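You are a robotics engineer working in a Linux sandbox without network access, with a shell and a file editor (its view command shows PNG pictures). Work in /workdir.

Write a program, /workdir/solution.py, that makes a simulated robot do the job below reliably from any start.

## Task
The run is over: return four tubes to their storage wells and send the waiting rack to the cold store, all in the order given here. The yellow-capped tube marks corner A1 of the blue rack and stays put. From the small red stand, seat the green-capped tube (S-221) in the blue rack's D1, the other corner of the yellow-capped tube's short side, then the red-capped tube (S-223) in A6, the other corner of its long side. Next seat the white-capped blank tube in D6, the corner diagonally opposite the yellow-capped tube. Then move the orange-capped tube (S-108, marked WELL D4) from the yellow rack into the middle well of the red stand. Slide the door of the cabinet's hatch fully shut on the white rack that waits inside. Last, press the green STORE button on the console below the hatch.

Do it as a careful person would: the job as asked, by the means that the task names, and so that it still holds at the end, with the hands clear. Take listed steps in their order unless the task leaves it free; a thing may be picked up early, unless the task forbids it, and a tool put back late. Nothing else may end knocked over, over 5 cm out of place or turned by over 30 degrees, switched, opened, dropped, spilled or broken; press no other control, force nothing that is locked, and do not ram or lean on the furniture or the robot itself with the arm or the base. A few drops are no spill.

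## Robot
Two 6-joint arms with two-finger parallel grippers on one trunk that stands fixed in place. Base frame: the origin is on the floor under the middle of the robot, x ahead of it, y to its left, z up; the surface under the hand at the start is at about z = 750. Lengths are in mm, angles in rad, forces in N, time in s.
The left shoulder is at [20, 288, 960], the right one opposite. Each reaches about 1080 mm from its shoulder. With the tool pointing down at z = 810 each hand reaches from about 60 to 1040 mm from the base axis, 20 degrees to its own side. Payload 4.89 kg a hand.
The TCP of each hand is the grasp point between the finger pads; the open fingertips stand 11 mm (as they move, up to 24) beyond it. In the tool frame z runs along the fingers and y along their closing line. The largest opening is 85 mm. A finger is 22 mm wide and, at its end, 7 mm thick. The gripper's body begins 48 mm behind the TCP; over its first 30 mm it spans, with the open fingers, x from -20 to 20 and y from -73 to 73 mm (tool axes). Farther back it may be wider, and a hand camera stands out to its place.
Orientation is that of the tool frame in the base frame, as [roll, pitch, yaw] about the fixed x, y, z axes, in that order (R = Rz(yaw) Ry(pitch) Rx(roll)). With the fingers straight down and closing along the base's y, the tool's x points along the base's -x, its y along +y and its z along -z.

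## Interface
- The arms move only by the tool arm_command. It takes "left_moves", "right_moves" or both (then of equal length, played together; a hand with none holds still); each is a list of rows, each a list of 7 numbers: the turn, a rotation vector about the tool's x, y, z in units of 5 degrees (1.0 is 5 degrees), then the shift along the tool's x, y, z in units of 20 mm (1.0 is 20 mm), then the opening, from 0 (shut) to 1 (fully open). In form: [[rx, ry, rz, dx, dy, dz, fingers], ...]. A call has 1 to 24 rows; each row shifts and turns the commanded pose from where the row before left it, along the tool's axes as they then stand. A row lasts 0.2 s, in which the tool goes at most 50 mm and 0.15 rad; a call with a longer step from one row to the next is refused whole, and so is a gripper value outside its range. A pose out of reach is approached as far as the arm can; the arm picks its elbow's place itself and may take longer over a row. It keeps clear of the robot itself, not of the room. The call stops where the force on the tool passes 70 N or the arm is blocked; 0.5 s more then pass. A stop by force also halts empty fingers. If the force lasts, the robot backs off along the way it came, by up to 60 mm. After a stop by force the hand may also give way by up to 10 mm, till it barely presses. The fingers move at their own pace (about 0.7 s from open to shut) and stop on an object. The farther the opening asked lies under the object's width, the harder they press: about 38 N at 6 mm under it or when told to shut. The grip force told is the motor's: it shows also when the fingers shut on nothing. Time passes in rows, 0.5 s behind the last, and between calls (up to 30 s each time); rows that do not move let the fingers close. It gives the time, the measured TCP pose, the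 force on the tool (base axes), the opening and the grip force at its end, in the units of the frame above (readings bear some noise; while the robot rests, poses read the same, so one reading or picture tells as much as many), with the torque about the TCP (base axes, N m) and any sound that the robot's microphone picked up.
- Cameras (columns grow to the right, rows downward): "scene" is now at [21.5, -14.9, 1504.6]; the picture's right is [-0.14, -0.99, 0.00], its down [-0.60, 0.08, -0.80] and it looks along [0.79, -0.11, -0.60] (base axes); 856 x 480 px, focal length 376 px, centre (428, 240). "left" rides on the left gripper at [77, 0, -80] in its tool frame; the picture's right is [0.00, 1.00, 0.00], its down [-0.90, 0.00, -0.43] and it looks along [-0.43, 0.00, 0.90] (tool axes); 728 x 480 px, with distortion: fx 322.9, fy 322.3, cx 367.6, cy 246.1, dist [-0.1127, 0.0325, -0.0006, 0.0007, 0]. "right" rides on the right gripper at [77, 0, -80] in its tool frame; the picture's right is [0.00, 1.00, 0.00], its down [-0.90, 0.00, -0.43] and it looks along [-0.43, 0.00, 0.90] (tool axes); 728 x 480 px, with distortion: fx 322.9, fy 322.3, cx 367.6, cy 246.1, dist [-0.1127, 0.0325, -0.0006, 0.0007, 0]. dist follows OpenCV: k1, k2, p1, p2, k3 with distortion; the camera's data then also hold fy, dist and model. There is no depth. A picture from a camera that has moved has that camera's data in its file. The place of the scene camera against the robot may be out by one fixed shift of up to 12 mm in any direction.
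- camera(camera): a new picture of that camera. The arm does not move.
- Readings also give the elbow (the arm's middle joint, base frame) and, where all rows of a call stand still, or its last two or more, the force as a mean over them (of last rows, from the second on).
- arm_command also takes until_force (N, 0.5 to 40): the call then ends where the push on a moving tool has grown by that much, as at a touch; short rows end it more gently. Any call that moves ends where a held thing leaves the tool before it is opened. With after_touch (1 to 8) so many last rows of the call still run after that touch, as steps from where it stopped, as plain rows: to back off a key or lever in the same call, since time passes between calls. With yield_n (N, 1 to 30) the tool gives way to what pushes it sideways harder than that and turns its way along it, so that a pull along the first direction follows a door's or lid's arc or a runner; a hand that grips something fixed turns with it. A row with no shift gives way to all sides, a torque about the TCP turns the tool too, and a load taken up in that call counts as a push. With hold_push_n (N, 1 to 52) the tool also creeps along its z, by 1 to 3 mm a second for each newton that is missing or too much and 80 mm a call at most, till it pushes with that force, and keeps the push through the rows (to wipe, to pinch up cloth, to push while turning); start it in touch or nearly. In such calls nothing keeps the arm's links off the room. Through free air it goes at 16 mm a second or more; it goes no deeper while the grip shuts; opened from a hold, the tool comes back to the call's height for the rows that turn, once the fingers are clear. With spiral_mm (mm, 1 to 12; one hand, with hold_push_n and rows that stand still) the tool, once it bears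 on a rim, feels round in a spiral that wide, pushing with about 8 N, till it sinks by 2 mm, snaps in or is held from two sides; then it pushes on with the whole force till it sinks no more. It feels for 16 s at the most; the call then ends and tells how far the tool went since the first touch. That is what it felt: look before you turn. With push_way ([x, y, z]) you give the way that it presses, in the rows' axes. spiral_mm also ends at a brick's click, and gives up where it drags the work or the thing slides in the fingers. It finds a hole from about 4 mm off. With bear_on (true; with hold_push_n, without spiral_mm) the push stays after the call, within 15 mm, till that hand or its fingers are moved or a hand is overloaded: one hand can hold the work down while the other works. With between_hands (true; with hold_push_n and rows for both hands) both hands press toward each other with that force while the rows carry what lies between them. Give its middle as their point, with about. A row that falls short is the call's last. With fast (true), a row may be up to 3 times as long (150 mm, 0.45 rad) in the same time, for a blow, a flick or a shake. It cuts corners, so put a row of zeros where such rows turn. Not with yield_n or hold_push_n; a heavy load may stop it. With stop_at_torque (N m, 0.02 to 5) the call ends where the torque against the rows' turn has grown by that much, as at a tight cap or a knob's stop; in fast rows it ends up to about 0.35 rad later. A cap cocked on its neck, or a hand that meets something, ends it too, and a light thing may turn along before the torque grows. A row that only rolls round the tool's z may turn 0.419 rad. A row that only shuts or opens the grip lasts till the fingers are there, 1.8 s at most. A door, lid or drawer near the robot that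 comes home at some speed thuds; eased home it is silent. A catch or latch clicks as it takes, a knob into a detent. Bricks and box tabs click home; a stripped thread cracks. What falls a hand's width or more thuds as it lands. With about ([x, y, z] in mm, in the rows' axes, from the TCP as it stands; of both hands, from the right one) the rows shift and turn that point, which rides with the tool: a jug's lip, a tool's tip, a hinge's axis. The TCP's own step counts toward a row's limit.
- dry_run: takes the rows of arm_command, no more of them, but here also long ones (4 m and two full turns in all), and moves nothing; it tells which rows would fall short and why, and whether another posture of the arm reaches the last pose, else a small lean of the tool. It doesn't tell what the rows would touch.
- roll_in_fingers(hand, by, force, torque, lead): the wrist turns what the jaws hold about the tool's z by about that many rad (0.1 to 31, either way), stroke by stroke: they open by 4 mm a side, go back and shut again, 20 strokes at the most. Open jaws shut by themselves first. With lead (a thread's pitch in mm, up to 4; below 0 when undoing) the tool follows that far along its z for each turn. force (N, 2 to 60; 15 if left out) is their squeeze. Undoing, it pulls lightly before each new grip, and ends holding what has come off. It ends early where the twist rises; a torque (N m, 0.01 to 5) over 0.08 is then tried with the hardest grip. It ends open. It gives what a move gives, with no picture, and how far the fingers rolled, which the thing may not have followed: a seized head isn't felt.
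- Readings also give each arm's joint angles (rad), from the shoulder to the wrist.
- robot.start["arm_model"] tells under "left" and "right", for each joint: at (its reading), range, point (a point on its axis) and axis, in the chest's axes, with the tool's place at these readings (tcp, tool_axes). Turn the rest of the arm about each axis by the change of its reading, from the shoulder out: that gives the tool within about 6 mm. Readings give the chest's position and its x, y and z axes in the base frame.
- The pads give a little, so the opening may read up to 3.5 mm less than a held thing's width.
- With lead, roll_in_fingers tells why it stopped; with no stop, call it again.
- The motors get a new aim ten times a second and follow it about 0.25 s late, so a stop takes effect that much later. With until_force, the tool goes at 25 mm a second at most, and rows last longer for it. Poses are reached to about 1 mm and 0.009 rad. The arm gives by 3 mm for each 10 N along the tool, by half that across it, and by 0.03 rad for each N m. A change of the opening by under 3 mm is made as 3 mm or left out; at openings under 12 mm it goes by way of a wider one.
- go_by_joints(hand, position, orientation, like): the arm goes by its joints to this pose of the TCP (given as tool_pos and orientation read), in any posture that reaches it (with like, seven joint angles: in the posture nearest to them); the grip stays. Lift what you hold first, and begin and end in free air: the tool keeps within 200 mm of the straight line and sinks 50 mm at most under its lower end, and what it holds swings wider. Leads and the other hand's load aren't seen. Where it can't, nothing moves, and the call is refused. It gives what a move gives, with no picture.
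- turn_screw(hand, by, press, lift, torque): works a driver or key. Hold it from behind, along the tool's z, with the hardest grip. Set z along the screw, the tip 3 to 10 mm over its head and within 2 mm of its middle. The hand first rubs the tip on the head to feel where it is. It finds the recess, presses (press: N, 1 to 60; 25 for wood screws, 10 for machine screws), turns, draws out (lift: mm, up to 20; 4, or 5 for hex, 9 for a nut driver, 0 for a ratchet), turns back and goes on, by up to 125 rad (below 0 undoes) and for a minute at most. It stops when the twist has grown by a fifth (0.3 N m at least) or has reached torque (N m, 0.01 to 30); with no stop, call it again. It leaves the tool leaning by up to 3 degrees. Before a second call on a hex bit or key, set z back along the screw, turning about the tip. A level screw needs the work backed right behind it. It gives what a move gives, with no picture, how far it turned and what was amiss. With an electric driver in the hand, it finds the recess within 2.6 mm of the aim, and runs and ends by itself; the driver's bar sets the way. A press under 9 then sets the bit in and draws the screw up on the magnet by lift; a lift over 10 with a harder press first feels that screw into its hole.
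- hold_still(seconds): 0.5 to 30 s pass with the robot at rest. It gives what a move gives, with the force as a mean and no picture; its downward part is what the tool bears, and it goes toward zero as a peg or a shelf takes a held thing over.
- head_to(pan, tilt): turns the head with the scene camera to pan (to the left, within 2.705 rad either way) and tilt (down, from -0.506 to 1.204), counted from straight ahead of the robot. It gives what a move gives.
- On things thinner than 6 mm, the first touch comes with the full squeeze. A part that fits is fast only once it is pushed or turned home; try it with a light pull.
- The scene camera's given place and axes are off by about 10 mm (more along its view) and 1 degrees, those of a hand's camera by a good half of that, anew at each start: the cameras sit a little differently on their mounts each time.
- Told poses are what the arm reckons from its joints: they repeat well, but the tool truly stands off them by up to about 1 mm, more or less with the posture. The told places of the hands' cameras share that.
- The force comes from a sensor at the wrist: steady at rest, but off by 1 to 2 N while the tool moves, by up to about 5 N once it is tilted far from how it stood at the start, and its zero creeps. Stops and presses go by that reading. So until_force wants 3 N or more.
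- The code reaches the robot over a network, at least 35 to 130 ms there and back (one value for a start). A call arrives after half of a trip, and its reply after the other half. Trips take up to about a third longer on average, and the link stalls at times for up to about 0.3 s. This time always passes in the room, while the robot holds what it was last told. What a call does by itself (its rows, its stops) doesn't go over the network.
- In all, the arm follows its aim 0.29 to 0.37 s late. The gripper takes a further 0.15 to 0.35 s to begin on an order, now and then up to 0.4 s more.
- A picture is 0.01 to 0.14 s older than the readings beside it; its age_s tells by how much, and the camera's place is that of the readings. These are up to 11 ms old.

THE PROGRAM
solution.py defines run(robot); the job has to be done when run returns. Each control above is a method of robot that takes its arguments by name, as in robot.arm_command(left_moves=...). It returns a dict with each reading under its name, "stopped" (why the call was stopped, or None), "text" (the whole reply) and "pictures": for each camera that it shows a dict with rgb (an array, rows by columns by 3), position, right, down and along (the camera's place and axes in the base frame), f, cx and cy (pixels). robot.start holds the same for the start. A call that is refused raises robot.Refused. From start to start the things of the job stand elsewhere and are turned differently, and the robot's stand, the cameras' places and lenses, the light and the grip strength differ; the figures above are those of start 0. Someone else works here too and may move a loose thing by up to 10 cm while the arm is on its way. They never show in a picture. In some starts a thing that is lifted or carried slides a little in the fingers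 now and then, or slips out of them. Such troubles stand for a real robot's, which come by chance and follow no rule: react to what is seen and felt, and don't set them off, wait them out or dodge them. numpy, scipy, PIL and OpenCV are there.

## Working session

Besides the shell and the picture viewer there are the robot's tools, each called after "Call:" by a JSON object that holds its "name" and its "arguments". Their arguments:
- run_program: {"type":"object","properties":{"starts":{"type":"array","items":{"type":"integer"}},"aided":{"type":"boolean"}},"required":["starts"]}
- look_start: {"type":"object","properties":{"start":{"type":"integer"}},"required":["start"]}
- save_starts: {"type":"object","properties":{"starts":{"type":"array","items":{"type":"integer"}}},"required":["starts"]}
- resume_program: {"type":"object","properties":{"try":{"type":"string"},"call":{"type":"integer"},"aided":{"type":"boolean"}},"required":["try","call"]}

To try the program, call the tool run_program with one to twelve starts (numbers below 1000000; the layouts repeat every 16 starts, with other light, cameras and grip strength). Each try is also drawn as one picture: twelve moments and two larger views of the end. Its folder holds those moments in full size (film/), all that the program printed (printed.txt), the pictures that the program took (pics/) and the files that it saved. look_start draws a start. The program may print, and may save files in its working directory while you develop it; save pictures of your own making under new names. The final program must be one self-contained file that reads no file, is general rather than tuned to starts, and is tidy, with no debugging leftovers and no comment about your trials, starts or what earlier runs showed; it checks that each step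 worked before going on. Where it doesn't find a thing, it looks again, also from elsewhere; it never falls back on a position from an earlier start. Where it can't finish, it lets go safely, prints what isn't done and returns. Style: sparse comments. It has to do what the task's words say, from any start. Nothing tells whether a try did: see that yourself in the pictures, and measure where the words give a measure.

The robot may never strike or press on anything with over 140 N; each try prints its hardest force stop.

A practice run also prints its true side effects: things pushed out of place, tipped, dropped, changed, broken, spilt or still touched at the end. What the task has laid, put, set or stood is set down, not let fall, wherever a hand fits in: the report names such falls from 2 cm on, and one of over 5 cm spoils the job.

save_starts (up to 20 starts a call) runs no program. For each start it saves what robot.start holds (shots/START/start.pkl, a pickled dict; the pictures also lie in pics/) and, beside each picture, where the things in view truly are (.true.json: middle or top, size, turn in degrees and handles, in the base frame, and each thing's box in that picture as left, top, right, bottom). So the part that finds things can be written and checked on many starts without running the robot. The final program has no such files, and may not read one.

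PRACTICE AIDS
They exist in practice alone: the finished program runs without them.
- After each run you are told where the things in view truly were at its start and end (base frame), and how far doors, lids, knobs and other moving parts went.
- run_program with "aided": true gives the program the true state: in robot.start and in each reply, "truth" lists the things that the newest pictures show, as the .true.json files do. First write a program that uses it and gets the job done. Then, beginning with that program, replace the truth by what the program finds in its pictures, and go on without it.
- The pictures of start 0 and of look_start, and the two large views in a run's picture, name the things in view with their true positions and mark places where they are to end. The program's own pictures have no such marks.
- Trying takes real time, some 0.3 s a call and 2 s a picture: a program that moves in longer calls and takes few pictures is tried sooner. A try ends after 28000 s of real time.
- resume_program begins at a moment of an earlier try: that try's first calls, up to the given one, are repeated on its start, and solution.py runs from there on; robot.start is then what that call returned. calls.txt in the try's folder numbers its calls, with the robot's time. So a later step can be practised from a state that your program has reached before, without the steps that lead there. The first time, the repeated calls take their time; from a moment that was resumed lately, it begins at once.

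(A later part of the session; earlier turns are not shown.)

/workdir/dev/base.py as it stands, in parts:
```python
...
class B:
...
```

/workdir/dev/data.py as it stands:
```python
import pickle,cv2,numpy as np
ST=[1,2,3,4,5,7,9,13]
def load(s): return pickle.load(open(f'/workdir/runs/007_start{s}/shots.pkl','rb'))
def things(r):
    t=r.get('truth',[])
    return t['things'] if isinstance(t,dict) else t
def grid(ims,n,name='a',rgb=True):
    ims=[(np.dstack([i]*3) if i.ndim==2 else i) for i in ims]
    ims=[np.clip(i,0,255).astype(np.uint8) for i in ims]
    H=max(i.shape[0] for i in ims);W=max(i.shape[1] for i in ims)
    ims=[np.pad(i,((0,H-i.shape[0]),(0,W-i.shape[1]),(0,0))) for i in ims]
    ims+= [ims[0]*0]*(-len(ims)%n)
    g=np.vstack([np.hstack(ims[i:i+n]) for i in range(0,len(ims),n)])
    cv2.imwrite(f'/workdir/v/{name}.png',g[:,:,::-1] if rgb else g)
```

View /workdir/v/a.png

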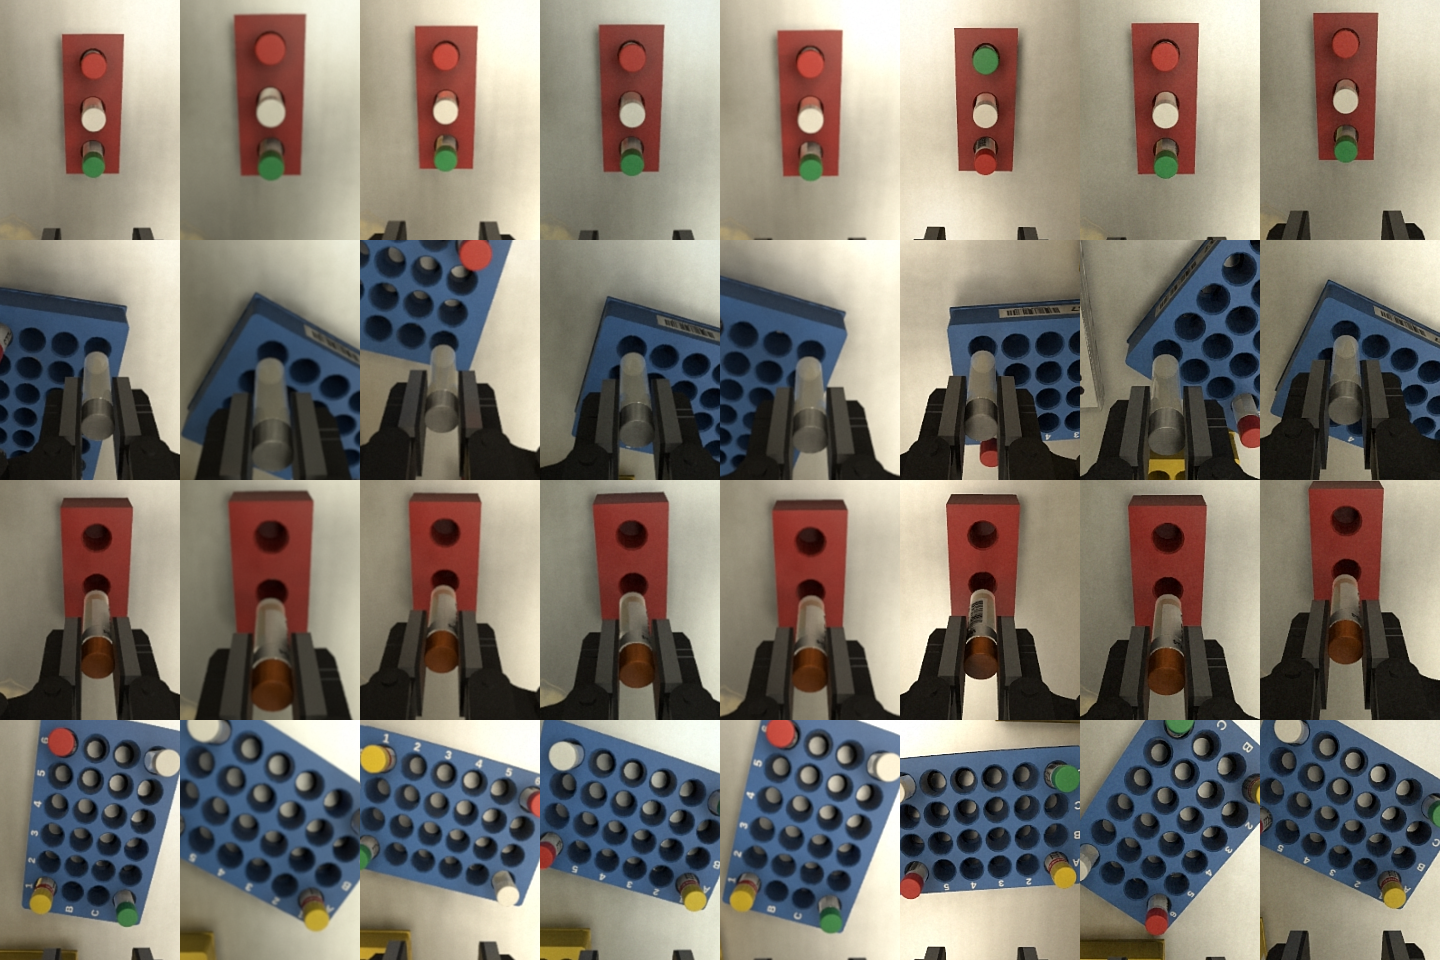

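```bash
cd /workdir; mkdir -p src; cat > src/a_head.py <<'E'
"""Returns four tubes to their wells, slides the hatch shut and presses STORE."""
import cv2
import numpy as np
from scipy.optimize import least_squares
from scipy.spatial.transform import Rotation

UP = np.array([0.0, 0.0, 1.0])

# Sizes in mm.
BENCH = 750.0
FINGERTIP = 24.0
TUBE_LENGTH = 49.0
TUBE_RADIUS = 6.0
CAP_RADIUS = 6.8
CAP_HEIGHT = 10.0
WELL_FLOOR = 3.0
WELL_RADIUS = 7.2
CAP_TOP = WELL_FLOOR + TUBE_LENGTH

# Hue range in degrees and least saturation.
HUES = {
    "red": (-18, 12, 0.5),
    "orange": (13, 37, 0.6),
    "yellow": (38, 68, 0.58),
    "green": (95, 172, 0.33),
    "blue": (192, 240, 0.38),
}
TINTS = {
    "red": (1.0, -0.5, -0.5),
    "orange": (1.0, 0.0, -1.0),
    "yellow": (0.5, 0.5, -1.0),
    "green": (-0.7, 1.0, -0.3),
    "blue": (-0.7, -0.3, 1.0),
}


class Failed(Exception):
    pass


def unit(v):
    return np.asarray(v, float) / np.linalg.norm(v, axis=-1, keepdims=True)


def heading(angle):
    return np.array([np.cos(angle), np.sin(angle), 0.0])


def turn(rotvec):
    return Rotation.from_rotvec(rotvec).as_matrix()


def wrap(angle, period=2 * np.pi):
    return (angle + period / 2) % period - period / 2


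def has_colour(rgb, name):
    rgb = np.asarray(rgb, np.float32)
    hsv = cv2.cvtColor(rgb.reshape(-1, 1, 3), cv2.COLOR_RGB2HSV).reshape(rgb.shape)
    if name == "white":
        return (hsv[..., 1] < 0.2) & (hsv[..., 2] > 70)
    low, high, saturation = HUES[name]
    return ((hsv[..., 0] - low) % 360 <= high - low) & (hsv[..., 1] > saturation) & (hsv[..., 2] > 28)


def blobs(mask):
    """Connected parts of a mask as (rows, columns), the largest first."""
    count, labels, stats, _ = cv2.connectedComponentsWithStats(mask.astype(np.uint8))
    for k in 1 + np.argsort(-stats[1:count, cv2.CC_STAT_AREA])[:12]:
        yield np.nonzero(labels == k)


def disc(size):
    return cv2.getStructuringElement(cv2.MORPH_ELLIPSE, (size, size))


def opened(mask, size):
    return cv2.morphologyEx(mask.astype(np.uint8), cv2.MORPH_OPEN, disc(size)) > 0


def closed(mask, size):
    return cv2.morphologyEx(mask.astype(np.uint8), cv2.MORPH_CLOSE, disc(size)) > 0


E
cat > src/b_view.py <<'E'
# ---------------------------------------------------------------- pictures

class View:
    """A white-balanced picture with its camera; mount corrects the camera's given pose."""

    def __init__(self, picture, mount=np.zeros(6)):
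        rgb = picture["rgb"].astype(np.float32)
        pixels = rgb[::4, ::4].reshape(-1, 3)
        high, low = pixels.max(1), pixels.min(1)
        grey = pixels[(high > 60) & (high < 245) & (low > 0.62 * high)]
        cast = np.median(grey / grey.mean(1, keepdims=True), 0) if len(grey) > 50 else np.ones(3)
        self.rgb = cv2.GaussianBlur(rgb / cast.astype(np.float32), (0, 0), 0.7)
        self.focal = np.array([picture["f"], picture.get("fy", picture["f"])])
        self.centre = np.array([picture["cx"], picture["cy"]]) - PIXEL
        self.dist = np.array(picture.get("dist", np.zeros(5)), float)
        self.given_position = np.array(picture["position"], float)
        self.given_axes = np.column_stack([picture[k] for k in ("right", "down", "along")])
        self.clear = np.ones(rgb.shape[:2], np.float32)
        self.set_mount(mount)

    def set_mount(self, mount):
        self.position = self.given_position + self.given_axes @ mount[:3]
        self.axes = self.given_axes @ turn(mount[3:])

    def project(self, points):
        q = (np.asarray(points, float) - self.position) @ self.axes
        depth = np.maximum(q[..., 2], 1e-3)
        x, y = q[..., 0] / depth, q[..., 1] / depth
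        r2 = x * x + y * y
        k1, k2, p1, p2, k3 = self.dist
        radial = 1 + r2 * (k1 + r2 * (k2 + r2 * k3))
        uv = np.stack([x * radial + 2 * p1 * x * y + p2 * (r2 + 2 * x * x),
                       y * radial + 2 * p2 * x * y + p1 * (r2 + 2 * y * y)], -1)
        return np.where((r2 < 4)[..., None], uv * self.focal + self.centre, -1e3)

    def rays(self, uv):
        """Camera-frame rays through pixels."""
        xy = ((np.asarray(uv, float) - self.centre) / self.focal).reshape(-1, 1, 2)
        xy = cv2.undistortPoints(xy, np.eye(3), self.dist).reshape(-1, 2)
        return np.column_stack([xy, np.ones(len(xy))])

    def meet(self, rays, point, normal=UP):
        """Where camera-frame rays meet a plane."""
        rays = rays @ self.axes.T
        return self.position + rays * ((point - self.position) @ normal / (rays @ normal))[:, None]

    def sample(self, points):
        """Colours at a 2-D array of points, and whether each is in plain sight."""
        uv = self.project(points).astype(np.float32)
        return (cv2.remap(self.rgb, uv, None, cv2.INTER_LINEAR),
                cv2.remap(self.clear, uv, None, cv2.INTER_LINEAR) > 0.99)

    def hide_dark_fingers(self):
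        dark = opened(self.rgb.max(2) < 0.45 * np.percentile(self.rgb.max(2), 75), 5)
        dark &= np.ptp(self.rgb, axis=2) < 14 + 0.2 * self.rgb.max(2)
        dark[:270] = False
        _, labels = cv2.connectedComponents(closed(dark, 9).astype(np.uint8))
        fingers = np.isin(labels, np.setdiff1d(labels[-3], [0]))
        self.clear[cv2.dilate(fingers.astype(np.uint8), disc(7)) > 0] = 0

    def hide(self, points):
        hull = cv2.convexHull(np.round(self.project(points)).astype(np.int32))
        cv2.fillConvexPoly(self.clear, hull, 0)


def plane_grid(origin, first, second, half, step):
    """Points of a plane; rows run along first, columns along second."""
    a, b = (np.arange(-int(h / step), int(h / step) + 1) * step for h in half)
    return origin + a[:, None, None] * first + b[None, :, None] * second


def level_grid(origin, half, step):
    return plane_grid(origin, heading(0), heading(np.pi / 2), (half, half), step)


def find_edges(view, points, normals, tint, reach):
    """Offsets along the normals where the tint falls most steeply, and how much it falls."""
    steps = np.linspace(-reach - 0.8, reach + 0.8, 33)
    rgb, clear = view.sample(points[:, None] + steps[:, None] * normals[:, None])
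    level = cv2.GaussianBlur(rgb @ np.float32(tint), (7, 1), 1.2)
    fall = level[:, :-6] - level[:, 6:]
    best = fall.argmax(1)
    inner = np.clip(best, 1, fall.shape[1] - 2)
    before, peak, after = (fall[np.arange(len(fall)), inner + k] for k in (-1, 0, 1))
    shift = 0.5 * (before - after) / np.minimum(before - 2 * peak + after, -1e-6)
    offsets = steps[inner + 3] + np.clip(shift, -1, 1) * (steps[1] - steps[0])
    return offsets, np.where(best == inner, peak, 0.0), clear.all(1)


E
cat > src/c_holder.py <<'E'
# ---------------------------------------------------------------- racks and stand

class Holder:
    """A block with wells. Its pose is x, y and the heading of its long side."""

    def __init__(self, name, colour, size, pitch, counts):
        self.name, self.colour = name, colour
        self.half, self.height = np.array(size[:2]) / 2, size[2]
        long, short = ((np.arange(n) - (n - 1) / 2) * pitch for n in counts)
        self.wells = np.array([(a, b) for a in long for b in short])
        self.pose = None
        self.bench = BENCH

        angles = np.arange(16) * np.pi / 8
        ring = np.column_stack([np.cos(angles), np.sin(angles)])
        points = [well + WELL_RADIUS * ring for well in self.wells]
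        normals = [-ring] * len(self.wells)
        for normal in np.array([(1, 0), (-1, 0), (0, 1), (0, -1)]):
            side = np.abs(normal[::-1])
            run = np.linspace(-1, 1, int(side @ self.half)) * (side @ self.half - 4)
            points.append(normal * self.half + run[:, None] * side)
            normals.append(np.tile(normal, (len(run), 1)))
        self.rim, self.rim_normals = np.vstack(points), np.vstack(normals)
        self.is_outline = np.arange(len(self.rim)) >= len(ring) * len(self.wells)

    @property
    def top(self):
        return self.bench + self.height

    @property
    def centre(self):
        return np.array([*self.pose[:2], self.top])

    def place(self, local, pose=None):
        x, y, angle = self.pose if pose is None else pose
        return np.array([x, y, self.top]) + np.asarray(local) @ [heading(angle), heading(angle + np.pi / 2)]

    def local(self, points, pose=None):
        x, y, angle = self.pose if pose is None else pose
        return (points - [x, y, 0]) @ np.column_stack([heading(angle), heading(angle + np.pi / 2)])

    def spot(self, view):
        """Rough middles of the patches that have this holder's colour and size."""
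        grid = level_grid(np.array([600.0, 0.0, self.top]), 700, 3.0)
        rgb, clear = view.sample(grid)
        mask = opened(closed(has_colour(rgb, self.colour) & clear, 7), 5)
        found = []
        for rows, columns in blobs(mask):
            points = grid[rows, columns]
            sides = np.sort(cv2.minAreaRect(points[:, :2].astype(np.float32))[1])[::-1]
            share = 9.0 * len(rows) / (4 * self.half.prod())
            if 0.5 < share < 3.2:
                found.append((np.abs(sides - 2 * self.half - 12).sum(), points.mean(0)))
        return [point for _, point in sorted(found, key=lambda f: f[0])]

    def match(self, view, near, reach):
        """The pose whose top face covers the holder's colour best."""
        step, radius = 1.5, np.linalg.norm(self.half) + 6
        grid = level_grid(np.array([*near[:2], self.top]), reach + radius, step)
        rgb, clear = view.sample(grid)
        tint = rgb @ np.float32(TINTS[self.colour])
        mine = has_colour(rgb, self.colour) & clear
        if mine.sum() * step ** 2 < 500:
            return None
        face = np.clip((tint / np.percentile(tint[mine], 75) - 0.5) / 0.3, 0, 1) * mine
        face, clear = face.astype(np.float32), clear.astype(np.float32)

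        patch = level_grid(np.zeros(3), radius, step)
        best = (-np.inf, None)
        for angle in np.radians(np.arange(0, 180, 3)):
            local = self.local(patch, (0, 0, angle))
            outside = (np.abs(local) - self.half).max(2)
            nearest = np.abs(np.abs(local)[..., None] - np.abs(self.wells).T).min(3)
            solid = (outside < 0) & (np.linalg.norm(nearest, axis=2) > WELL_RADIUS)
            weights = np.where(solid, 2.0, -1.0 * (outside < 6)).astype(np.float32)
            score = (cv2.matchTemplate(face, weights, cv2.TM_CCORR)
                     - 0.7 * cv2.matchTemplate(clear, solid.astype(np.float32), cv2.TM_CCORR))
            row, column = np.unravel_index(score.argmax(), score.shape)
            if score[row, column] > best[0]:
                point = grid[row + len(patch) // 2, column + len(patch) // 2]
                best = (score[row, column], np.array([*point[:2], angle]))
        return best[1]

    def rim_rays(self, view, pose, reach):
        """Rays to the rim as it is seen near a pose, their rim indices, and how many were looked for."""
        points = self.place(self.rim, pose)
        normals = self.place(self.rim_normals, (0, 0, pose[2])) * [1, 1, 0]
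        offsets, fall, clear = find_edges(view, points, normals, TINTS[self.colour], reach)
        towards = view.position - points
        side_width = (towards * normals).sum(1) / towards[:, 2] * self.height
        usable = clear & ~(self.is_outline & (side_width > -0.5) & (side_width < 2 * reach + 1))
        if usable.sum() < 20:
            return np.zeros((0, 3)), np.zeros(0, int), 1
        index = np.nonzero(usable & (fall > max(3.0, 0.3 * np.percentile(fall[usable], 75))))[0]
        if not len(index):
            return np.zeros((0, 3)), index, 1
        return view.rays(view.project(points[index] + offsets[index, None] * normals[index])), index, usable.sum()

    def rim_errors(self, view, pose, rays, index):
        seen = self.local(view.meet(rays, self.top * UP), pose)
        return ((seen - self.rim[index]) * self.rim_normals[index]).sum(1)

    def fit(self, view, near, reach=110):
        """The holder's pose in a view, or None where it is not seen well."""
        pose = self.match(view, near, reach)
        if pose is None:
            return None
        for search in (3.0, 1.8, 1.8):
            rays, index, sought = self.rim_rays(view, pose, search)
            if len(index) < 30:
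                return None
            fit = least_squares(lambda p: self.rim_errors(view, p, rays, index), pose,
                                loss="cauchy", f_scale=0.4, x_scale=[1, 1, 0.02])
            pose = fit.x
        good = np.abs(fit.fun) < 1.0
        spread = np.linalg.eigvalsh(self.rim_normals[index[good]].T @ self.rim_normals[index[good]])
        self.dbg = (good.sum(), sought, spread[0], np.sqrt(np.mean(fit.fun[good] ** 2)), rays, index, fit.fun)
        if good.sum() < 0.5 * sought or spread[0] < 6:
            return None
        if self.pose is not None:
            pose[2] = self.pose[2] + wrap(pose[2] - self.pose[2], np.pi)
        return pose


def calibrate(views, holder, mount):
    """The camera's mount, the bench height and the misfit, from several views of one holder."""
    poses = []
    for view in views:
        view.set_mount(mount)
        poses.append(holder.fit(view, holder.pose, 40))
    seen = [(view, *holder.rim_rays(view, pose, 1.8)[:2]) for view, pose in zip(views, poses) if pose is not None]
    if len(seen) < len(views):
        return None
    spread = np.array([4, 4, 4, 0.01, 0.01, 0.01, 3])

    def errors(x):
        holder.bench = BENCH + x[6]
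        parts = []
        for view, rays, index in seen:
            view.set_mount(x[:6])
            parts.append(holder.rim_errors(view, x[7:], rays, index))
        return np.concatenate(parts)

    x = np.r_[mount, holder.bench - BENCH, holder.pose]
    for scale in (4.0, 1.0, 0.5, 0.5):
        weights = 1 / np.sqrt(1 + (errors(x) / scale) ** 2)
        x = least_squares(lambda x: np.r_[errors(x) * weights, 2 * x[:7] / spread], x,
                          x_scale=np.r_[spread, 4, 4, 0.02]).x
    ends = np.cumsum([len(index) for _, _, index in seen])[:-1]
    misfit = max(np.median(np.abs(part)) for part in np.split(errors(x), ends))
    return x[:6], BENCH + x[6], misfit, x[7:]


E
cat > dev/lib.py <<'E'
import glob,sys
sys.path.insert(0,'/workdir/dev')
from data import *
PIXEL=0.5
for f in sorted(glob.glob('/workdir/src/*.py')): exec(compile(open(f).read(),f,'exec'))
def holders():
    return Holder('blue','blue',(RL,RW,26),18,(6,4)),Holder('yellow','yellow',(RL,RW,26),18,(6,4)),Holder('stand','red',(88,36,24),28,(3,1))
RL,RW=125,83
def tr(r):
    T={t['name']:t for t in things(r)}
    d1,a6,d6=[np.array(T['blue rack well '+n]['top'][:2]) for n in('d-one','a-six','d-six')]
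    return dict(blue=np.r_[(d1+a6)/2,np.radians(T['blue rack well d-one']['yaw'])],stand=np.r_[T['small tube stand centre well']['top'][:2],np.radians(T['small tube stand centre well']['yaw'])],yellow=np.r_[610,T['store button']['centre'][1]-205,-np.pi/2])
np.set_printoptions(precision=2,suppress=True,linewidth=170)
E
cat > dev/t1.py <<'E'
from lib import *
import time
for s in ST:
    S=load(s); B,Y,R=holders()
    V=lambda i,m=np.zeros(6):View(S[i][2]['pictures'][S[i][1]],m)
    T=tr(S[2][2])
    v=V(0); print(s,[[np.round(p[:2]-T[h.name][:2]) for p in h.spot(v)] for h in (B,Y,R)])
    vs=[V(i) for i in range(3,8)]
    for v in vs: v.hide_dark_fingers()
    t=time.time(); B.pose=B.fit(vs[0],T['blue']); t=time.time()-t
    m=np.zeros(6)
    for k in range(2):
        m,bench,mis,p=calibrate(vs,B,m); B.pose=p
    print('  mount',m[:3],np.degrees(m[3:]),'bench %.2f mis %.2f'%(bench,mis),'err',p[:2]-T['blue'][:2],'%.2fs'%t)
    B.fit(vs[0],p); n,so,sp,rms,rays,idx,f=B.dbg
    o=B.is_outline[idx]; nx=np.abs(B.rim_normals[idx][:,0])>0.5
    print('  ',n,so,'rms %.2f hole %.2f len %.2f wid %.2f'%(rms,np.median(f[~o]),np.median(f[o&nx]),np.median(f[o&~nx])))
E
cd dev; python3 t1.py
```

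```text
1 [[array([-29.,   3.]), array([-473.,  674.]), array([-473., -588.]), array([-451., -277.]), array([-451.,  363.])], [array([-26.,  -1.])], [array([-29.,  -1.])]]Traceback (most recent call last):
  File "/workdir/dev/t1.py", line 13, in <module>
    m,bench,mis,p=calibrate(vs,B,m); B.pose=p
                  ~~~~~~~~~^^^^^^^^
  File "/workdir/src/c_holder.py", line 130, in calibrate
    poses.append(holder.fit(view, holder.pose, 40))
                 ~~~~~~~~~~^^^^^^^^^^^^^^^^^^^^^^^
  File "/workdir/src/c_holder.py", line 105, in fit
    pose = self.match(view, near, reach)
  File "/workdir/src/c_holder.py", line 59, in match
    grid = level_grid(np.array([*near[:2], self.top]), reach + radius, step)
                                 ~~~~^^^^
TypeError: 'NoneType' object is not subscriptable
```

```bash
cd /workdir/dev; cat > t2.py <<'E'
from lib import *
def draw(v,h,pose=None):
    im=v.rgb.copy(); im[v.clear<0.5]=im[v.clear<0.5]*0.5+[60,0,60]
    if pose is not None:
        for u in v.project(h.place(h.rim,pose)): cv2.circle(im,(int(round(u[0])),int(round(u[1]))),0,(255,255,0),-1)
    return im
if __name__=='__main__':
  ims=[]
  for s in ST[:2]:
    S=load(s); B,Y,R=holders(); T=tr(S[2][2])
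    for i in (3,5,6):
        v=View(S[i][2]['pictures'][S[i][1]]); v.hide_dark_fingers()
        p=B.match(v,T['blue'],110); q=B.fit(v,T['blue']); print(p,q,T['blue'],B.dbg[:4])
        ims.append(draw(v,B,p)[:400,130:600])
  grid(ims,3)
E
python3 t2.py
```

```text
[557.5  -43.     1.41] None [553.   -40.    -1.73] (np.int64(262), np.int64(590), np.float64(114.6014504332353), np.float64(0.5695355908627907))
[556.   -37.     1.41] None [553.   -40.    -1.73] (np.int64(254), np.int64(590), np.float64(94.02635541796043), np.float64(0.562402262578926))
[550.   -37.     1.41] None [553.   -40.    -1.73] (np.int64(264), np.int64(590), np.float64(94.75505593741444), np.float64(0.4986496428905419))
[527.   -16.     2.62] None [527.   -16.    -0.54] (np.int64(173), np.int64(590), np.float64(52.68238321564656), np.float64(0.5077197848284041))
[527.   -16.     2.62] None [527.   -16.    -0.54] (np.int64(147), np.int64(528), np.float64(65.31038430978626), np.float64(0.5511640623867123))
[524.   -19.     2.62] None [527.   -16.    -0.54] (np.int64(197), np.int64(528), np.float64(80.67607867169846), np.float64(0.5789466571220628))
```

View /workdir/v/a.png

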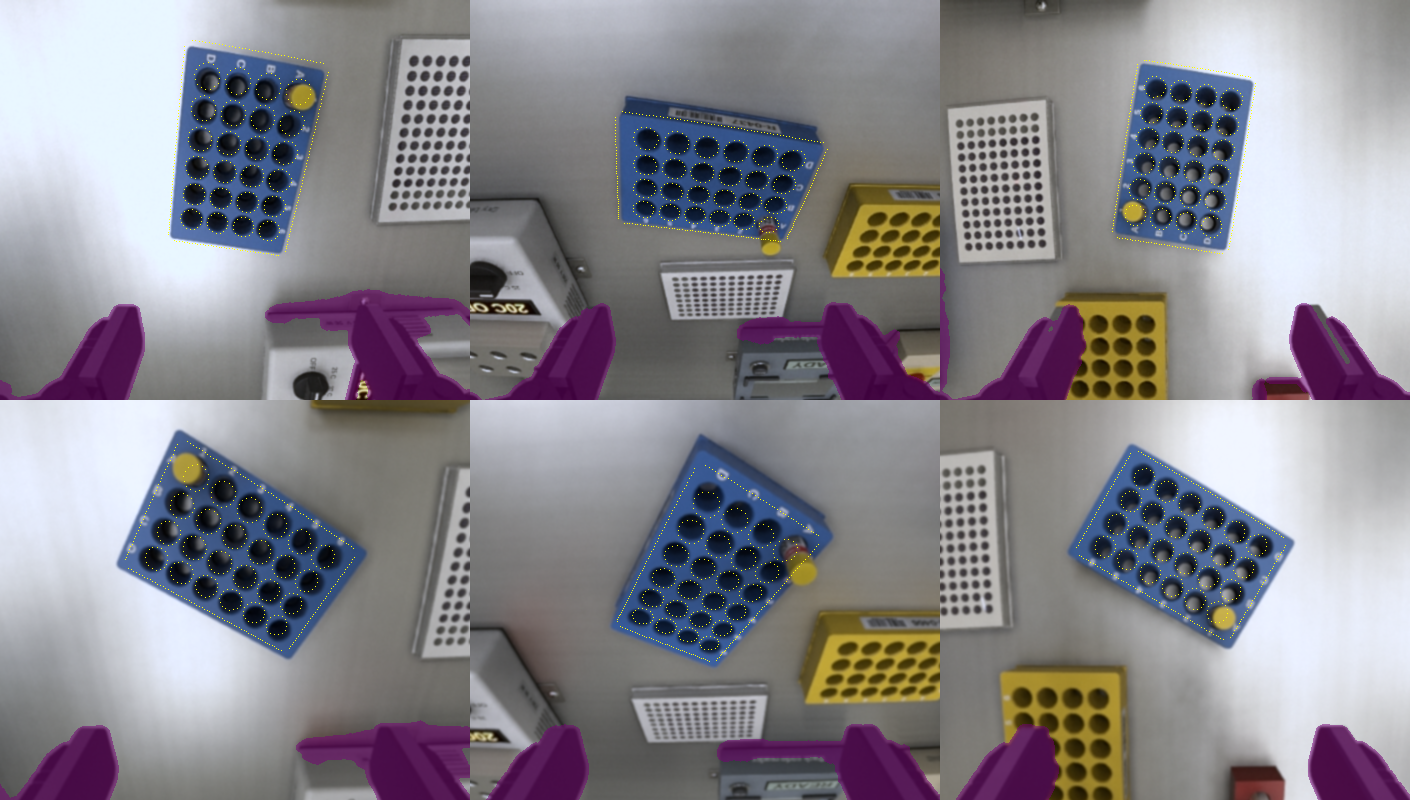

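```bash
cd /workdir; python3 - <<'E'
p='src/c_holder.py'; s=open(p).read()
s=s.replace('''    def place(self, local, pose=None):
        x, y, angle = self.pose if pose is None else pose
        return np.array([x, y, self.top]) + np.asarray(local) @ [heading(angle), heading(angle + np.pi / 2)]
''','''    def place(self, local, pose=None):
        x, y, angle = self.pose if pose is None else pose
        return np.array([x, y, self.top]) + np.asarray(local) @ [heading(angle), heading(angle + np.pi / 2)]
''')
a=s.index('    def rim_rays'); b=s.index('def calibrate')
s=s[:a]+'''    def rim_rays(self, view, pose, lift, reach):
        """Rays to the rim as it is seen near a pose, their rim indices, and how many were looked for."""
        points = self.place(self.rim, pose) + lift * UP
        normals = self.place(self.rim_normals, (0, 0, pose[2])) * [1, 1, 0]
        offsets, fall, clear = find_edges(view, points, normals, TINTS[self.colour], reach)
        towards = view.position - points
        side_width = (towards * normals).sum(1) / towards[:, 2] * self.height
        usable = clear & ~(self.is_outline & (side_width > -0.5) & (side_width < 2 * reach + 1))
        strong = fall > max(3.0, 0.3 * np.percentile(fall * usable, 90))
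        index = np.nonzero(usable & strong)[0]
        if len(index) < 30:
            return None
        return view.rays(view.project(points[index] + offsets[index, None] * normals[index])), index, usable.sum()

    def rim_errors(self, view, pose, lift, rays, index):
        seen = self.local(view.meet(rays, (self.top + lift) * UP), pose)
        return ((seen - self.rim[index]) * self.rim_normals[index]).sum(1)

    def fit(self, view, near, reach=110, calibrated=True):
        """The holder's pose in a view with the rim points it rests on, or None where it is not seen well."""
        pose = self.match(view, near, reach)
        if pose is None:
            return None
        x, stiffness = np.r_[pose, 0.0], 3.0 if calibrated else 0.01
        for search in (3.0, 3.0, 1.8, 1.8):
            rim = self.rim_rays(view, x[:3], x[3], search)
            if rim is None:
                return None
            rays, index, sought = rim
            for _ in range(2):
                weights = 1 / np.sqrt(1 + (self.rim_errors(view, x[:3], x[3], rays, index) / (search / 3)) ** 2)
                x = least_squares(
                    lambda x: np.r_[self.rim_errors(view, x[:3], x[3], rays, index) * weights, stiffness * x[3]],
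                    x, x_scale=[1, 1, 0.02, 3]).x
        errors = self.rim_errors(view, x[:3], x[3], rays, index)
        good = np.abs(errors) < 1.0
        normals = self.rim_normals[index[good]]
        spread = np.linalg.eigvalsh(normals.T @ normals)
        self.dbg = (good.sum(), sought, spread[0], np.sqrt(np.mean(errors[good] ** 2)), rays, index, errors, x[3])
        if good.sum() < 0.5 * sought or spread[0] < 6:
            return None
        if self.pose is not None:
            x[2] = self.pose[2] + wrap(x[2] - self.pose[2], np.pi)
        return x[:3], rays[good], index[good]


def calibrate(views, fits, holder):
    """The camera's mount, the bench height and the misfit, from several views of one holder."""
    spread = np.array([4, 4, 4, 0.01, 0.01, 0.01, 3])

    def errors(x):
        parts = []
        for view, (_, rays, index) in zip(views, fits):
            view.set_mount(x[:6])
            parts.append(holder.rim_errors(view, x[7:], BENCH + x[6] - holder.bench, rays, index))
        return parts

    x = least_squares(lambda x: np.concatenate(errors(x) + [2 * x[:7] / spread]),
                      np.r_[np.zeros(7), fits[-1][0]], x_scale=np.r_[spread, 4, 4, 0.02]).x
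    misfit = max(np.sqrt(np.mean(part ** 2)) for part in errors(x))
    return x[:6], BENCH + x[6], misfit, x[7:]


'''
open(p,'w').write(s)
E
cat > dev/t1.py <<'E'
from lib import *
import time
for s in ST:
    S=load(s); B,Y,R=holders()
    V=lambda i,m=np.zeros(6):View(S[i][2]['pictures'][S[i][1]],m)
    T=tr(S[2][2])
    vs=[V(i) for i in range(3,8)]
    for v in vs: v.hide_dark_fingers()
    fits=[]
    t=time.time()
    for v in vs:
        f=B.fit(v,T['blue'],110,False); fits.append(f)
        if f is None: print('fail',B.dbg[:4])
        else: B.pose=f[0]
    t=time.time()-t
    m,bench,mis,p=calibrate(vs,fits,B); B.pose=p
    print(s,'mount',m[:3],np.degrees(m[3:]),'bench %.2f mis %.2f'%(bench,mis),'err',p[:2]-T['blue'][:2],'%.2fs'%t)
    B.fit(vs[0],p); n,so,sp,rms,rays,idx,f,lift=B.dbg
    o=B.is_outline[idx]; nx=np.abs(B.rim_normals[idx][:,0])>0.5
    print('  ',n,so,'rms %.2f hole %.2f len %.2f wid %.2f lift %.2f'%(rms,np.median(f[~o]),np.median(f[o&nx]),np.median(f[o&~nx]),lift))
E
cd dev; python3 t1.py
```

```text
1 mount [-3.73 -0.02 -9.52] [ 0.18 -0.02  0.23] bench 749.07 mis 0.39 err [ 0.39 -0.67] 3.72s
   573 590 rms 0.38 hole -0.08 len -0.03 wid -0.20 lift -0.66
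2 mount [ 0.14 -1.98 13.98] [ 0.28 -0.58  0.38] bench 750.80 mis 0.32 err [-0.94 -0.88] 3.36s
   577 590 rms 0.25 hole 0.04 len 0.24 wid 0.02 lift 0.35
3 mount [ 2.91  3.12 -7.65] [ 0.45 -0.38 -0.27] bench 748.99 mis 0.34 err [-0.55 -1.23] 3.45s
   499 528 rms 0.36 hole -0.05 len -0.27 wid -0.49 lift -0.63
4 mount [-4.18 -1.01 -2.9 ] [-0.19  0.33 -0.  ] bench 751.41 mis 0.30 err [ 1.77 -1.04] 3.28s
   578 590 rms 0.30 hole -0.06 len 0.46 wid 0.18 lift 0.56
5 mount [-0.32 -2.91 -2.56] [ 0.05 -0.23  0.14] bench 750.24 mis 0.38 err [-1.01  0.64] 3.32s
   573 590 rms 0.35 hole -0.01 len 0.04 wid -0.06 lift -0.18
7 mount [ 1.83  0.1  -7.19] [-0.1  -0.01  0.58] bench 749.41 mis 0.40 err [-0.41 -0.42] 3.43s
   509 528 rms 0.36 hole -0.15 len 0.22 wid -0.02 lift -0.27
9 mount [ 1.  -2.   2.9] [-0.01 -0.25  0.12] bench 750.27 mis 0.37 err [0.39 0.44] 3.26s
   560 590 rms 0.36 hole -0.16 len 0.24 wid 0.09 lift -0.00
13 mount [ 0.21  5.35 -3.46] [-0.6   0.14  0.17] bench 749.25 mis 0.36 err [0.38 0.22] 3.25s
   575 590 rms 0.36 hole -0.16 len 0.10 wid -0.08 lift -0.57
```

```bash
cd /workdir/dev; sed -i 's/spread = np.array(\[4, 4, 4, 0.01/spread = np.array([4, 4, 8, 0.01/' ../src/c_holder.py; cat >> lib.py <<'E'
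import os
def calib(s):
    f=f'/workdir/dev/cal{s}.pkl'
    if os.path.exists(f): return pickle.load(open(f,'rb'))
    S=load(s); B,Y,R=holders(); T=tr(S[2][2]); fits=[]
    vs=[View(S[i][2]['pictures'][S[i][1]]) for i in range(3,8)]
    for v in vs:
        v.hide_dark_fingers(); fits.append(B.fit(v,T['blue'],60,False)); B.pose=fits[-1][0]
    out=calibrate(vs,fits,B); pickle.dump(out,open(f,'wb')); return out
def zoom(v,pts,box,k=4,rgb=None,gain=1.):
    x0,y0,x1,y1=box
    im=cv2.resize((v.rgb if rgb is None else rgb)[y0:y1,x0:x1]*gain,None,fx=k,fy=k,interpolation=cv2.INTER_CUBIC)
    if len(pts):
      for u in (v.project(pts)-[x0,y0]+0.5)*k-0.5: cv2.circle(im,(int(round(u[0])),int(round(u[1]))),1,(255,255,0),-1)
    return im
E
cat > t3.py <<'E'
from lib import *
ims=[]
for s in [1,2,4,7]:
    S=load(s); m=calib(s)[0]
    for i in (12,22,27):
        r=S[i][2]; v=View(r['pictures'][S[i][1]],m); p,R=r['tool']
        a=np.linspace(-np.pi/2,np.pi/2,9); arc=np.c_[np.cos(a),np.sin(a),0*a]
        P=np.vstack([arc*6+[0,0,53],arc*6.8+[0,0,14],-arc*6.8+[0,0,4]])@R.T+p
        u=v.project(P).mean(0).astype(int)
        ims.append(zoom(v,P,(u[0]-30,u[1]-75,u[0]+30,u[1]+55),4,gain=1.8))
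grid(ims,6)
E
python3 t3.py
```

```text
(no output)
```

View /workdir/v/a.png

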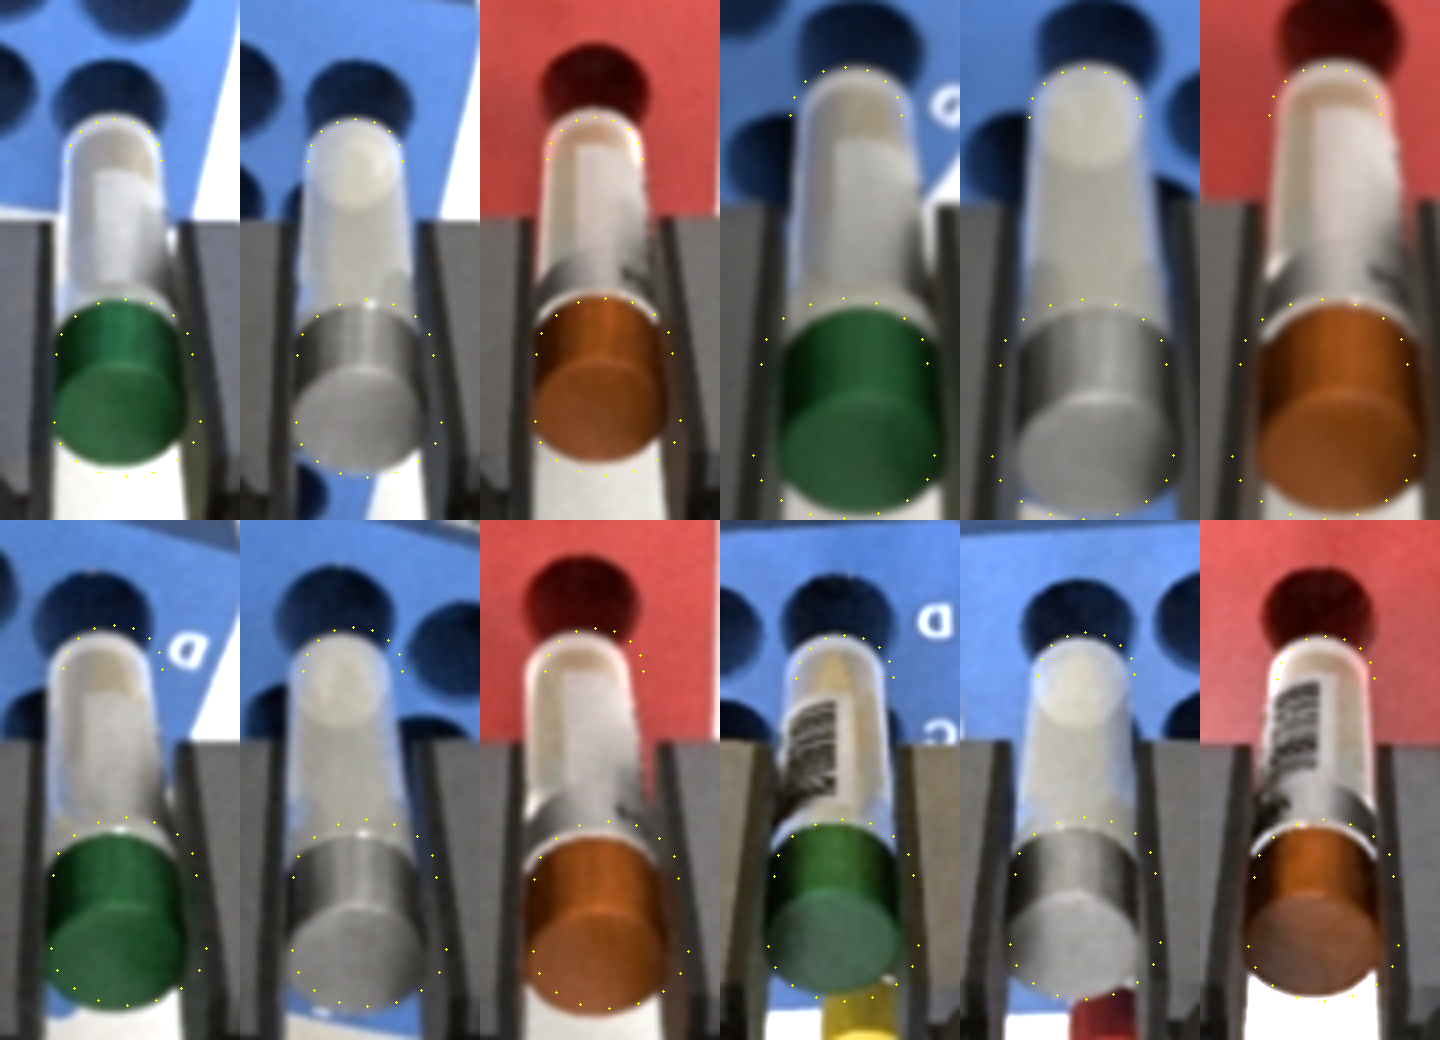

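```bash
cd /workdir; python3 - <<'E'
p='src/b_view.py'; s=open(p).read()
s=s.replace('''    """Offsets along the normals where the tint falls most steeply, and how much it falls."""
''','''    """Offsets along the normals where the tint (or, with None, any colour) falls most steeply."""
''').replace('''    level = cv2.GaussianBlur(rgb @ np.float32(tint), (7, 1), 1.2)
''','''    if tint is None:
        tint = unit(rgb[:, :12].mean(1) - rgb[:, -12:].mean(1) + 1e-3)[:, None]
    level = cv2.GaussianBlur((rgb * tint).sum(2).astype(np.float32), (7, 1), 1.2)
''')
open(p,'w').write(s)
E
cat > src/d_tube.py <<'E'
# ---------------------------------------------------------------- tubes

def cap_shares(view, holder, colour):
    """For each well, how much of a seated tube's cap top shows the colour (-1 out of sight)."""
    angles = np.arange(10) * np.pi / 5
    spots = np.array([radius * heading(angle) for radius in (1.5, 3.2, 4.6) for angle in angles])
    tops = holder.place(holder.wells) + (CAP_TOP - holder.height) * UP
    shifts = [np.zeros(3)] + [2.5 * heading(angle) for angle in angles]
    shares = []
    for shift in shifts:
        rgb, clear = view.sample(tops[:, None] + shift + spots)
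        mine = has_colour(rgb, colour)
        if colour == holder.colour:
            face, shown = view.sample(holder.place(holder.rim - 2.5 * holder.rim_normals)[None])
            tint = np.float32(TINTS[colour])
            mine &= rgb @ tint > 1.12 * np.median(face[shown] @ tint)
        shares.append(np.where(clear.mean(1) > 0.8, mine.mean(1), -1.0))
    return np.max(shares, 0)


# Arcs of a held tube: distance from the cap's top, radius, side (+1 faces the camera).
TUBE_ARCS = ((TUBE_LENGTH, TUBE_RADIUS, 1), (CAP_HEIGHT, CAP_RADIUS, 1), (0, CAP_RADIUS, 1), (0, CAP_RADIUS, -1))


def tube_arcs(holds, count):
    """Tool-frame points and normals of the arcs. A hold is the cap top's x, y, z, a lean and a side lean."""
    holds = np.atleast_2d(holds)[:, None]
    angles = np.linspace(-1.15, 1.15, count)[None, :, None]
    lean, side_lean = holds[..., 3], holds[..., 4]
    axis = np.stack([np.sin(lean), side_lean, np.cos(lean)], -1)
    front = np.stack([np.cos(lean), 0 * lean, -np.sin(lean)], -1)
    points, normals = [], []
    for along, radius, side in TUBE_ARCS:
        normals.append(side * np.cos(angles) * front + np.sin(angles) * np.array([0, 1, 0]))
        points.append(holds[..., :3] + along * axis + radius * normals[-1])
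    return np.concatenate(points, 1), np.concatenate(normals, 1)


def tube_axis(hold):
    return unit([np.sin(hold[3]), hold[4], np.cos(hold[3])])


def tube_foot(hold):
    return hold[:3] + TUBE_LENGTH * tube_axis(hold)


def fit_hold(view, position, axes, guess):
    """How a tube sits in the fingers, and the share of its foot's edge that fits."""
    def to_base(points):
        return points @ axes.T + position

    spread = np.array([2.0, 1.5, 2.0, 0.06, 0.01])
    shifts = np.meshgrid(np.arange(-8, 8.1, 0.8), 0, np.arange(-4, 17, 2.0), np.radians(np.arange(-26, 27, 1.0)), 0)
    shifts = np.column_stack([shift.ravel() for shift in shifts])
    best = (-np.inf, guess)
    for sideways in (-1.2, 0.0, 1.2):
        holds = guess + shifts + [0, sideways, 0, 0, 0]
        points, normals = tube_arcs(holds, 7)
        inside, outside = (view.sample(to_base(points + k * normals))[0] for k in (-0.8, 0.8))
        step = np.linalg.norm(inside - outside, axis=2)
        step[:, :7] = 1.7 * np.maximum(inside[:, :7].min(2) - outside[:, :7].min(2), 0)
        score = (step / (step + 30)).mean(1) - 0.012 * np.linalg.norm((holds - guess) / spread, axis=1)
        if score.max() > best[0]:
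            best = (score.max(), holds[score.argmax()])

    hold, count = best[1], 15
    for reach in (1.6, 1.0):
        points, normals = (a[0] for a in tube_arcs(hold, count))
        offsets, fall, _ = find_edges(view, to_base(points), normals @ axes.T, None, reach)
        rays = view.rays(view.project(to_base(points + offsets[:, None] * normals))) @ view.axes.T @ axes
        eye = (view.position - position) @ axes

        def errors(hold):
            points, normals = (a[0] for a in tube_arcs(hold, count))
            axis = tube_axis(hold)
            seen = eye + rays * ((points - eye) @ axis / (rays @ axis))[:, None]
            return ((seen - points) * normals).sum(1)

        for _ in range(2):
            weights = np.minimum(fall / 15, 1) / np.sqrt(1 + (errors(hold) / 0.6) ** 2)
            hold = least_squares(lambda h: np.r_[errors(h) * weights, 0.6 * (h - guess) / spread],
                                 hold, x_scale=spread).x
    return hold, np.mean((np.abs(errors(hold)) < 0.8)[:count] & (fall[:count] > 8))


E
cat > dev/t3.py <<'E'
from lib import *
import time
ims=[]
for s in ST:
    S=load(s); m,bench,_,_=calib(s)
    for i in (12,17,22,27):
        r=S[i][2]; v=View(r['pictures'][S[i][1]],m); p,R=r['tool']
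        t=time.time(); h,q=fit_hold(v,p,R,np.array([0,0,4.,0,0])); t=time.time()-t
        B,Y,Rd=holders(); H=B if i<27 else Rd; H.bench=bench; T=tr(r)[H.name]
        v.hide_dark_fingers()
        P=tube_arcs(h,9); P2=np.vstack([P[0][0]+2*P[1][0]])@R.T+p; v.hide(P2)
        f=H.fit(v,T,30)
        if f is None: print('fail',H.dbg[:3]); continue
        H.pose=f[0]; W=H.place(H.wells); foot=p+R@tube_foot(h); w=W[np.linalg.norm(W-foot,axis=1).argmin()]
        print(s,i,h[:3],np.degrees(h[3:]),'foot',tube_foot(h),'q%.2f'%q,'rack',f[0][:2]-T[:2],H.dbg[0],H.dbg[1],'%.0f'%H.dbg[2],'foot-well',(foot-w)[:2])
E
cd dev; python3 t3.py
```

```text
1 12 [-1.69 -0.28  6.8 ] [1.26 0.05] foot [-0.61 -0.24 55.79] q1.00 rack [ 0.14 -0.26] 540 565 239 foot-well [0.09 0.68]
1 17 [-2.34 -0.3   6.88] [1.32 0.23] foot [-1.21 -0.11 55.87] q1.00 rack [ 0.34 -0.93] 206 207 96 foot-well [-0.23  2.47]
1 22 [-0.5  -0.55  4.43] [0.54 0.4 ] foot [-0.04 -0.22 53.42] q1.00 rack [ 0.21 -0.81] 269 287 111 foot-well [0.93 0.49]
1 27 [-0.86 -0.27  6.19] [1.33 0.16] foot [ 0.27 -0.13 55.18] q1.00 rack [ 0.35 -0.48] 105 105 30 foot-well [0.27 0.9 ]
2 12 [-3.34  1.43  7.01] [ 2.11 -0.24] foot [-1.54  1.22 55.97] q1.00 rack [-1.56 -0.94] 456 480 211 foot-well [0.62 2.73]
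2 17 [ 3.24  1.29 -1.32] [-0.29  0.02] foot [ 2.99  1.31 47.68] q1.00 rack [-1.59 -0.54] 466 506 199 foot-well [ 0.78 -3.01]
2 22 [-0.63  0.42  3.96] [1.61 0.03] foot [ 0.74  0.45 52.94] q1.00 rack [-1.35 -1.62] 224 237 95 foot-well [0.69 1.13]
2 27 [-1.09  1.21  5.29] [ 1.41 -0.24] foot [ 0.12  1.   54.28] q1.00 rack [-0.84 -0.82] 99 99 30 foot-well [0.45 0.59]
3 12 [-1.17 -0.01  7.7 ] [1.66 0.13] foot [ 0.25  0.1  56.68] q1.00 rack [-0.54 -0.96] 448 461 221 foot-well [0.02 1.42]
3 17 [-1.18  0.32  8.11] [1.92 0.06] foot [ 0.46  0.37 57.08] q1.00 rack [-1.05 -1.77] 410 443 178 foot-well [1.48 0.58]
3 22 [-1.21 -0.01  7.02] [ 1.66 -0.22] foot [ 0.21 -0.19 56.  ] q1.00 rack [-0.68 -1.38] 467 507 222 foot-well [0.45 1.25]
3 27 [-1.56 -0.15  6.84] [ 1.3  -0.45] foot [-0.45 -0.54 55.83] q1.00 rack [ 0.07 -0.75] 104 104 30 foot-well [0.22 0.9 ]
4 12 [-3.59 -1.01  6.34] [ 1.86 -0.54] foot [-2.01 -1.48 55.31] q1.00 rack [ 1.07 -0.8 ] 438 456 199 foot-well [-0.27  2.32]
4 17 [-2.28 -1.16  5.9 ] [ 1.58 -0.12] foot [-0.93 -1.26 54.89] q1.00 rack [ 1.97 -1.11] 426 456 207 foot-well [-0.64  1.82]
4 22 [ 0.17 -1.4   1.27] [ 0.51 -0.23] foot [ 0.61 -1.59 50.27] q1.00 rack [ 1.85 -1.31] 250 265 108 foot-well [-0.78  0.64]
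4 27 [-3.49 -1.23  5.95] [ 2.51 -0.64] foot [-1.35 -1.78 54.9 ] q1.00 rack [ 1.58 -0.44] 107 107 30 foot-well [0.31 2.35]
5 12 [-2.21  1.09  6.13] [1.36 0.22] foot [-1.05  1.28 55.12] q1.00 rack [-1.08  0.84] 531 551 229 foot-well [0.29 0.83]
5 17 [-3.69  1.09  6.26] [1.54 0.28] foot [-2.37  1.32 55.24] q1.00 rack [-1.64  0.19] 195 195 91 foot-well [1.06 2.54]
5 22 [-2.13  0.65  4.77] [ 0.84 -0.24] foot [-1.41  0.45 53.76] q1.00 rack [-1.98  0.57] 335 365 145 foot-well [1.16 1.62]
5 27 [-2.21  1.03  5.16] [1.26 0.51] foot [-1.13  1.46 54.14] q1.00 rack [-1.16  0.89] 108 108 30 foot-well [-0.28 -0.04]
7 12 [-2.82 -1.21  7.32] [ 1.47 -0.1 ] foot [-1.56 -1.29 56.31] q1.00 rack [-1.27  0.28] 366 374 176 foot-well [-0.77 -1.74]
7 17 [-3.49 -1.14  7.3 ] [1.36 0.56] foot [-2.33 -0.66 56.29] q1.00 rack [-1.14 -0.89] 473 503 222 foot-well [ 0.94 -1.29]
7 22 [-1.83 -1.15  4.97] [0.75 0.23] foot [-1.18 -0.96 53.96] q1.00 rack [-1.84 -0.78] 369 403 166 foot-well [ 0.57 -0.81]
7 27 [-3.05 -1.15  7.13] [1.75 0.19] foot [-1.56 -0.99 56.1 ] q1.00 rack [-0.8  -0.81] 106 107 30 foot-well [-0.08 -1.64]
9 12 [-3.07 -0.51  5.48] [ 1.86 -0.71] foot [-1.48 -1.12 54.45] q1.00 rack [ 0.08 -0.06] 183 191 72 foot-well [0.52 2.11]
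9 17 [-3.35 -0.26  6.6 ] [ 1.43 -0.52] foot [-2.13 -0.7  55.59] q1.00 rack [0.34 0.76] 516 540 236 foot-well [1.33 0.3 ]
9 22 [-2.18 -0.58  5.13] [ 1.62 -0.46] foot [-0.79 -0.97 54.11] q1.00 rack [0.54 0.13] 490 531 217 foot-well [0.3  0.52]
9 27 [-2.26 -0.58  5.44] [1.41 0.16] foot [-1.05 -0.45 54.43] q1.00 rack [0.62 0.78] 106 107 30 foot-well [-0.19 -0.02]
13 12 [-2.12 -0.58  7.57] [1.55 0.03] foot [-0.79 -0.56 56.55] q1.00 rack [-0.09 -0.25] 441 456 195 foot-well [ 1.09 -0.26]
13 17 [-2.85 -0.68  7.25] [ 1.34 -0.66] foot [-1.71 -1.25 56.23] q1.00 rack [0.63 0.26] 465 503 202 foot-well [-0.03  1.26]
13 22 [-2.21 -0.3   6.31] [ 1.12 -0.15] foot [-1.25 -0.43 55.31] q1.00 rack [0.27 0.05] 206 229 74 foot-well [-0.46  1.52]
13 27 [-3.17 -0.26  7.17] [ 1.81 -0.26] foot [-1.63 -0.48 56.14] q1.00 rack [0.53 0.4 ] 83 83 12 foot-well [0.59 1.04]
```

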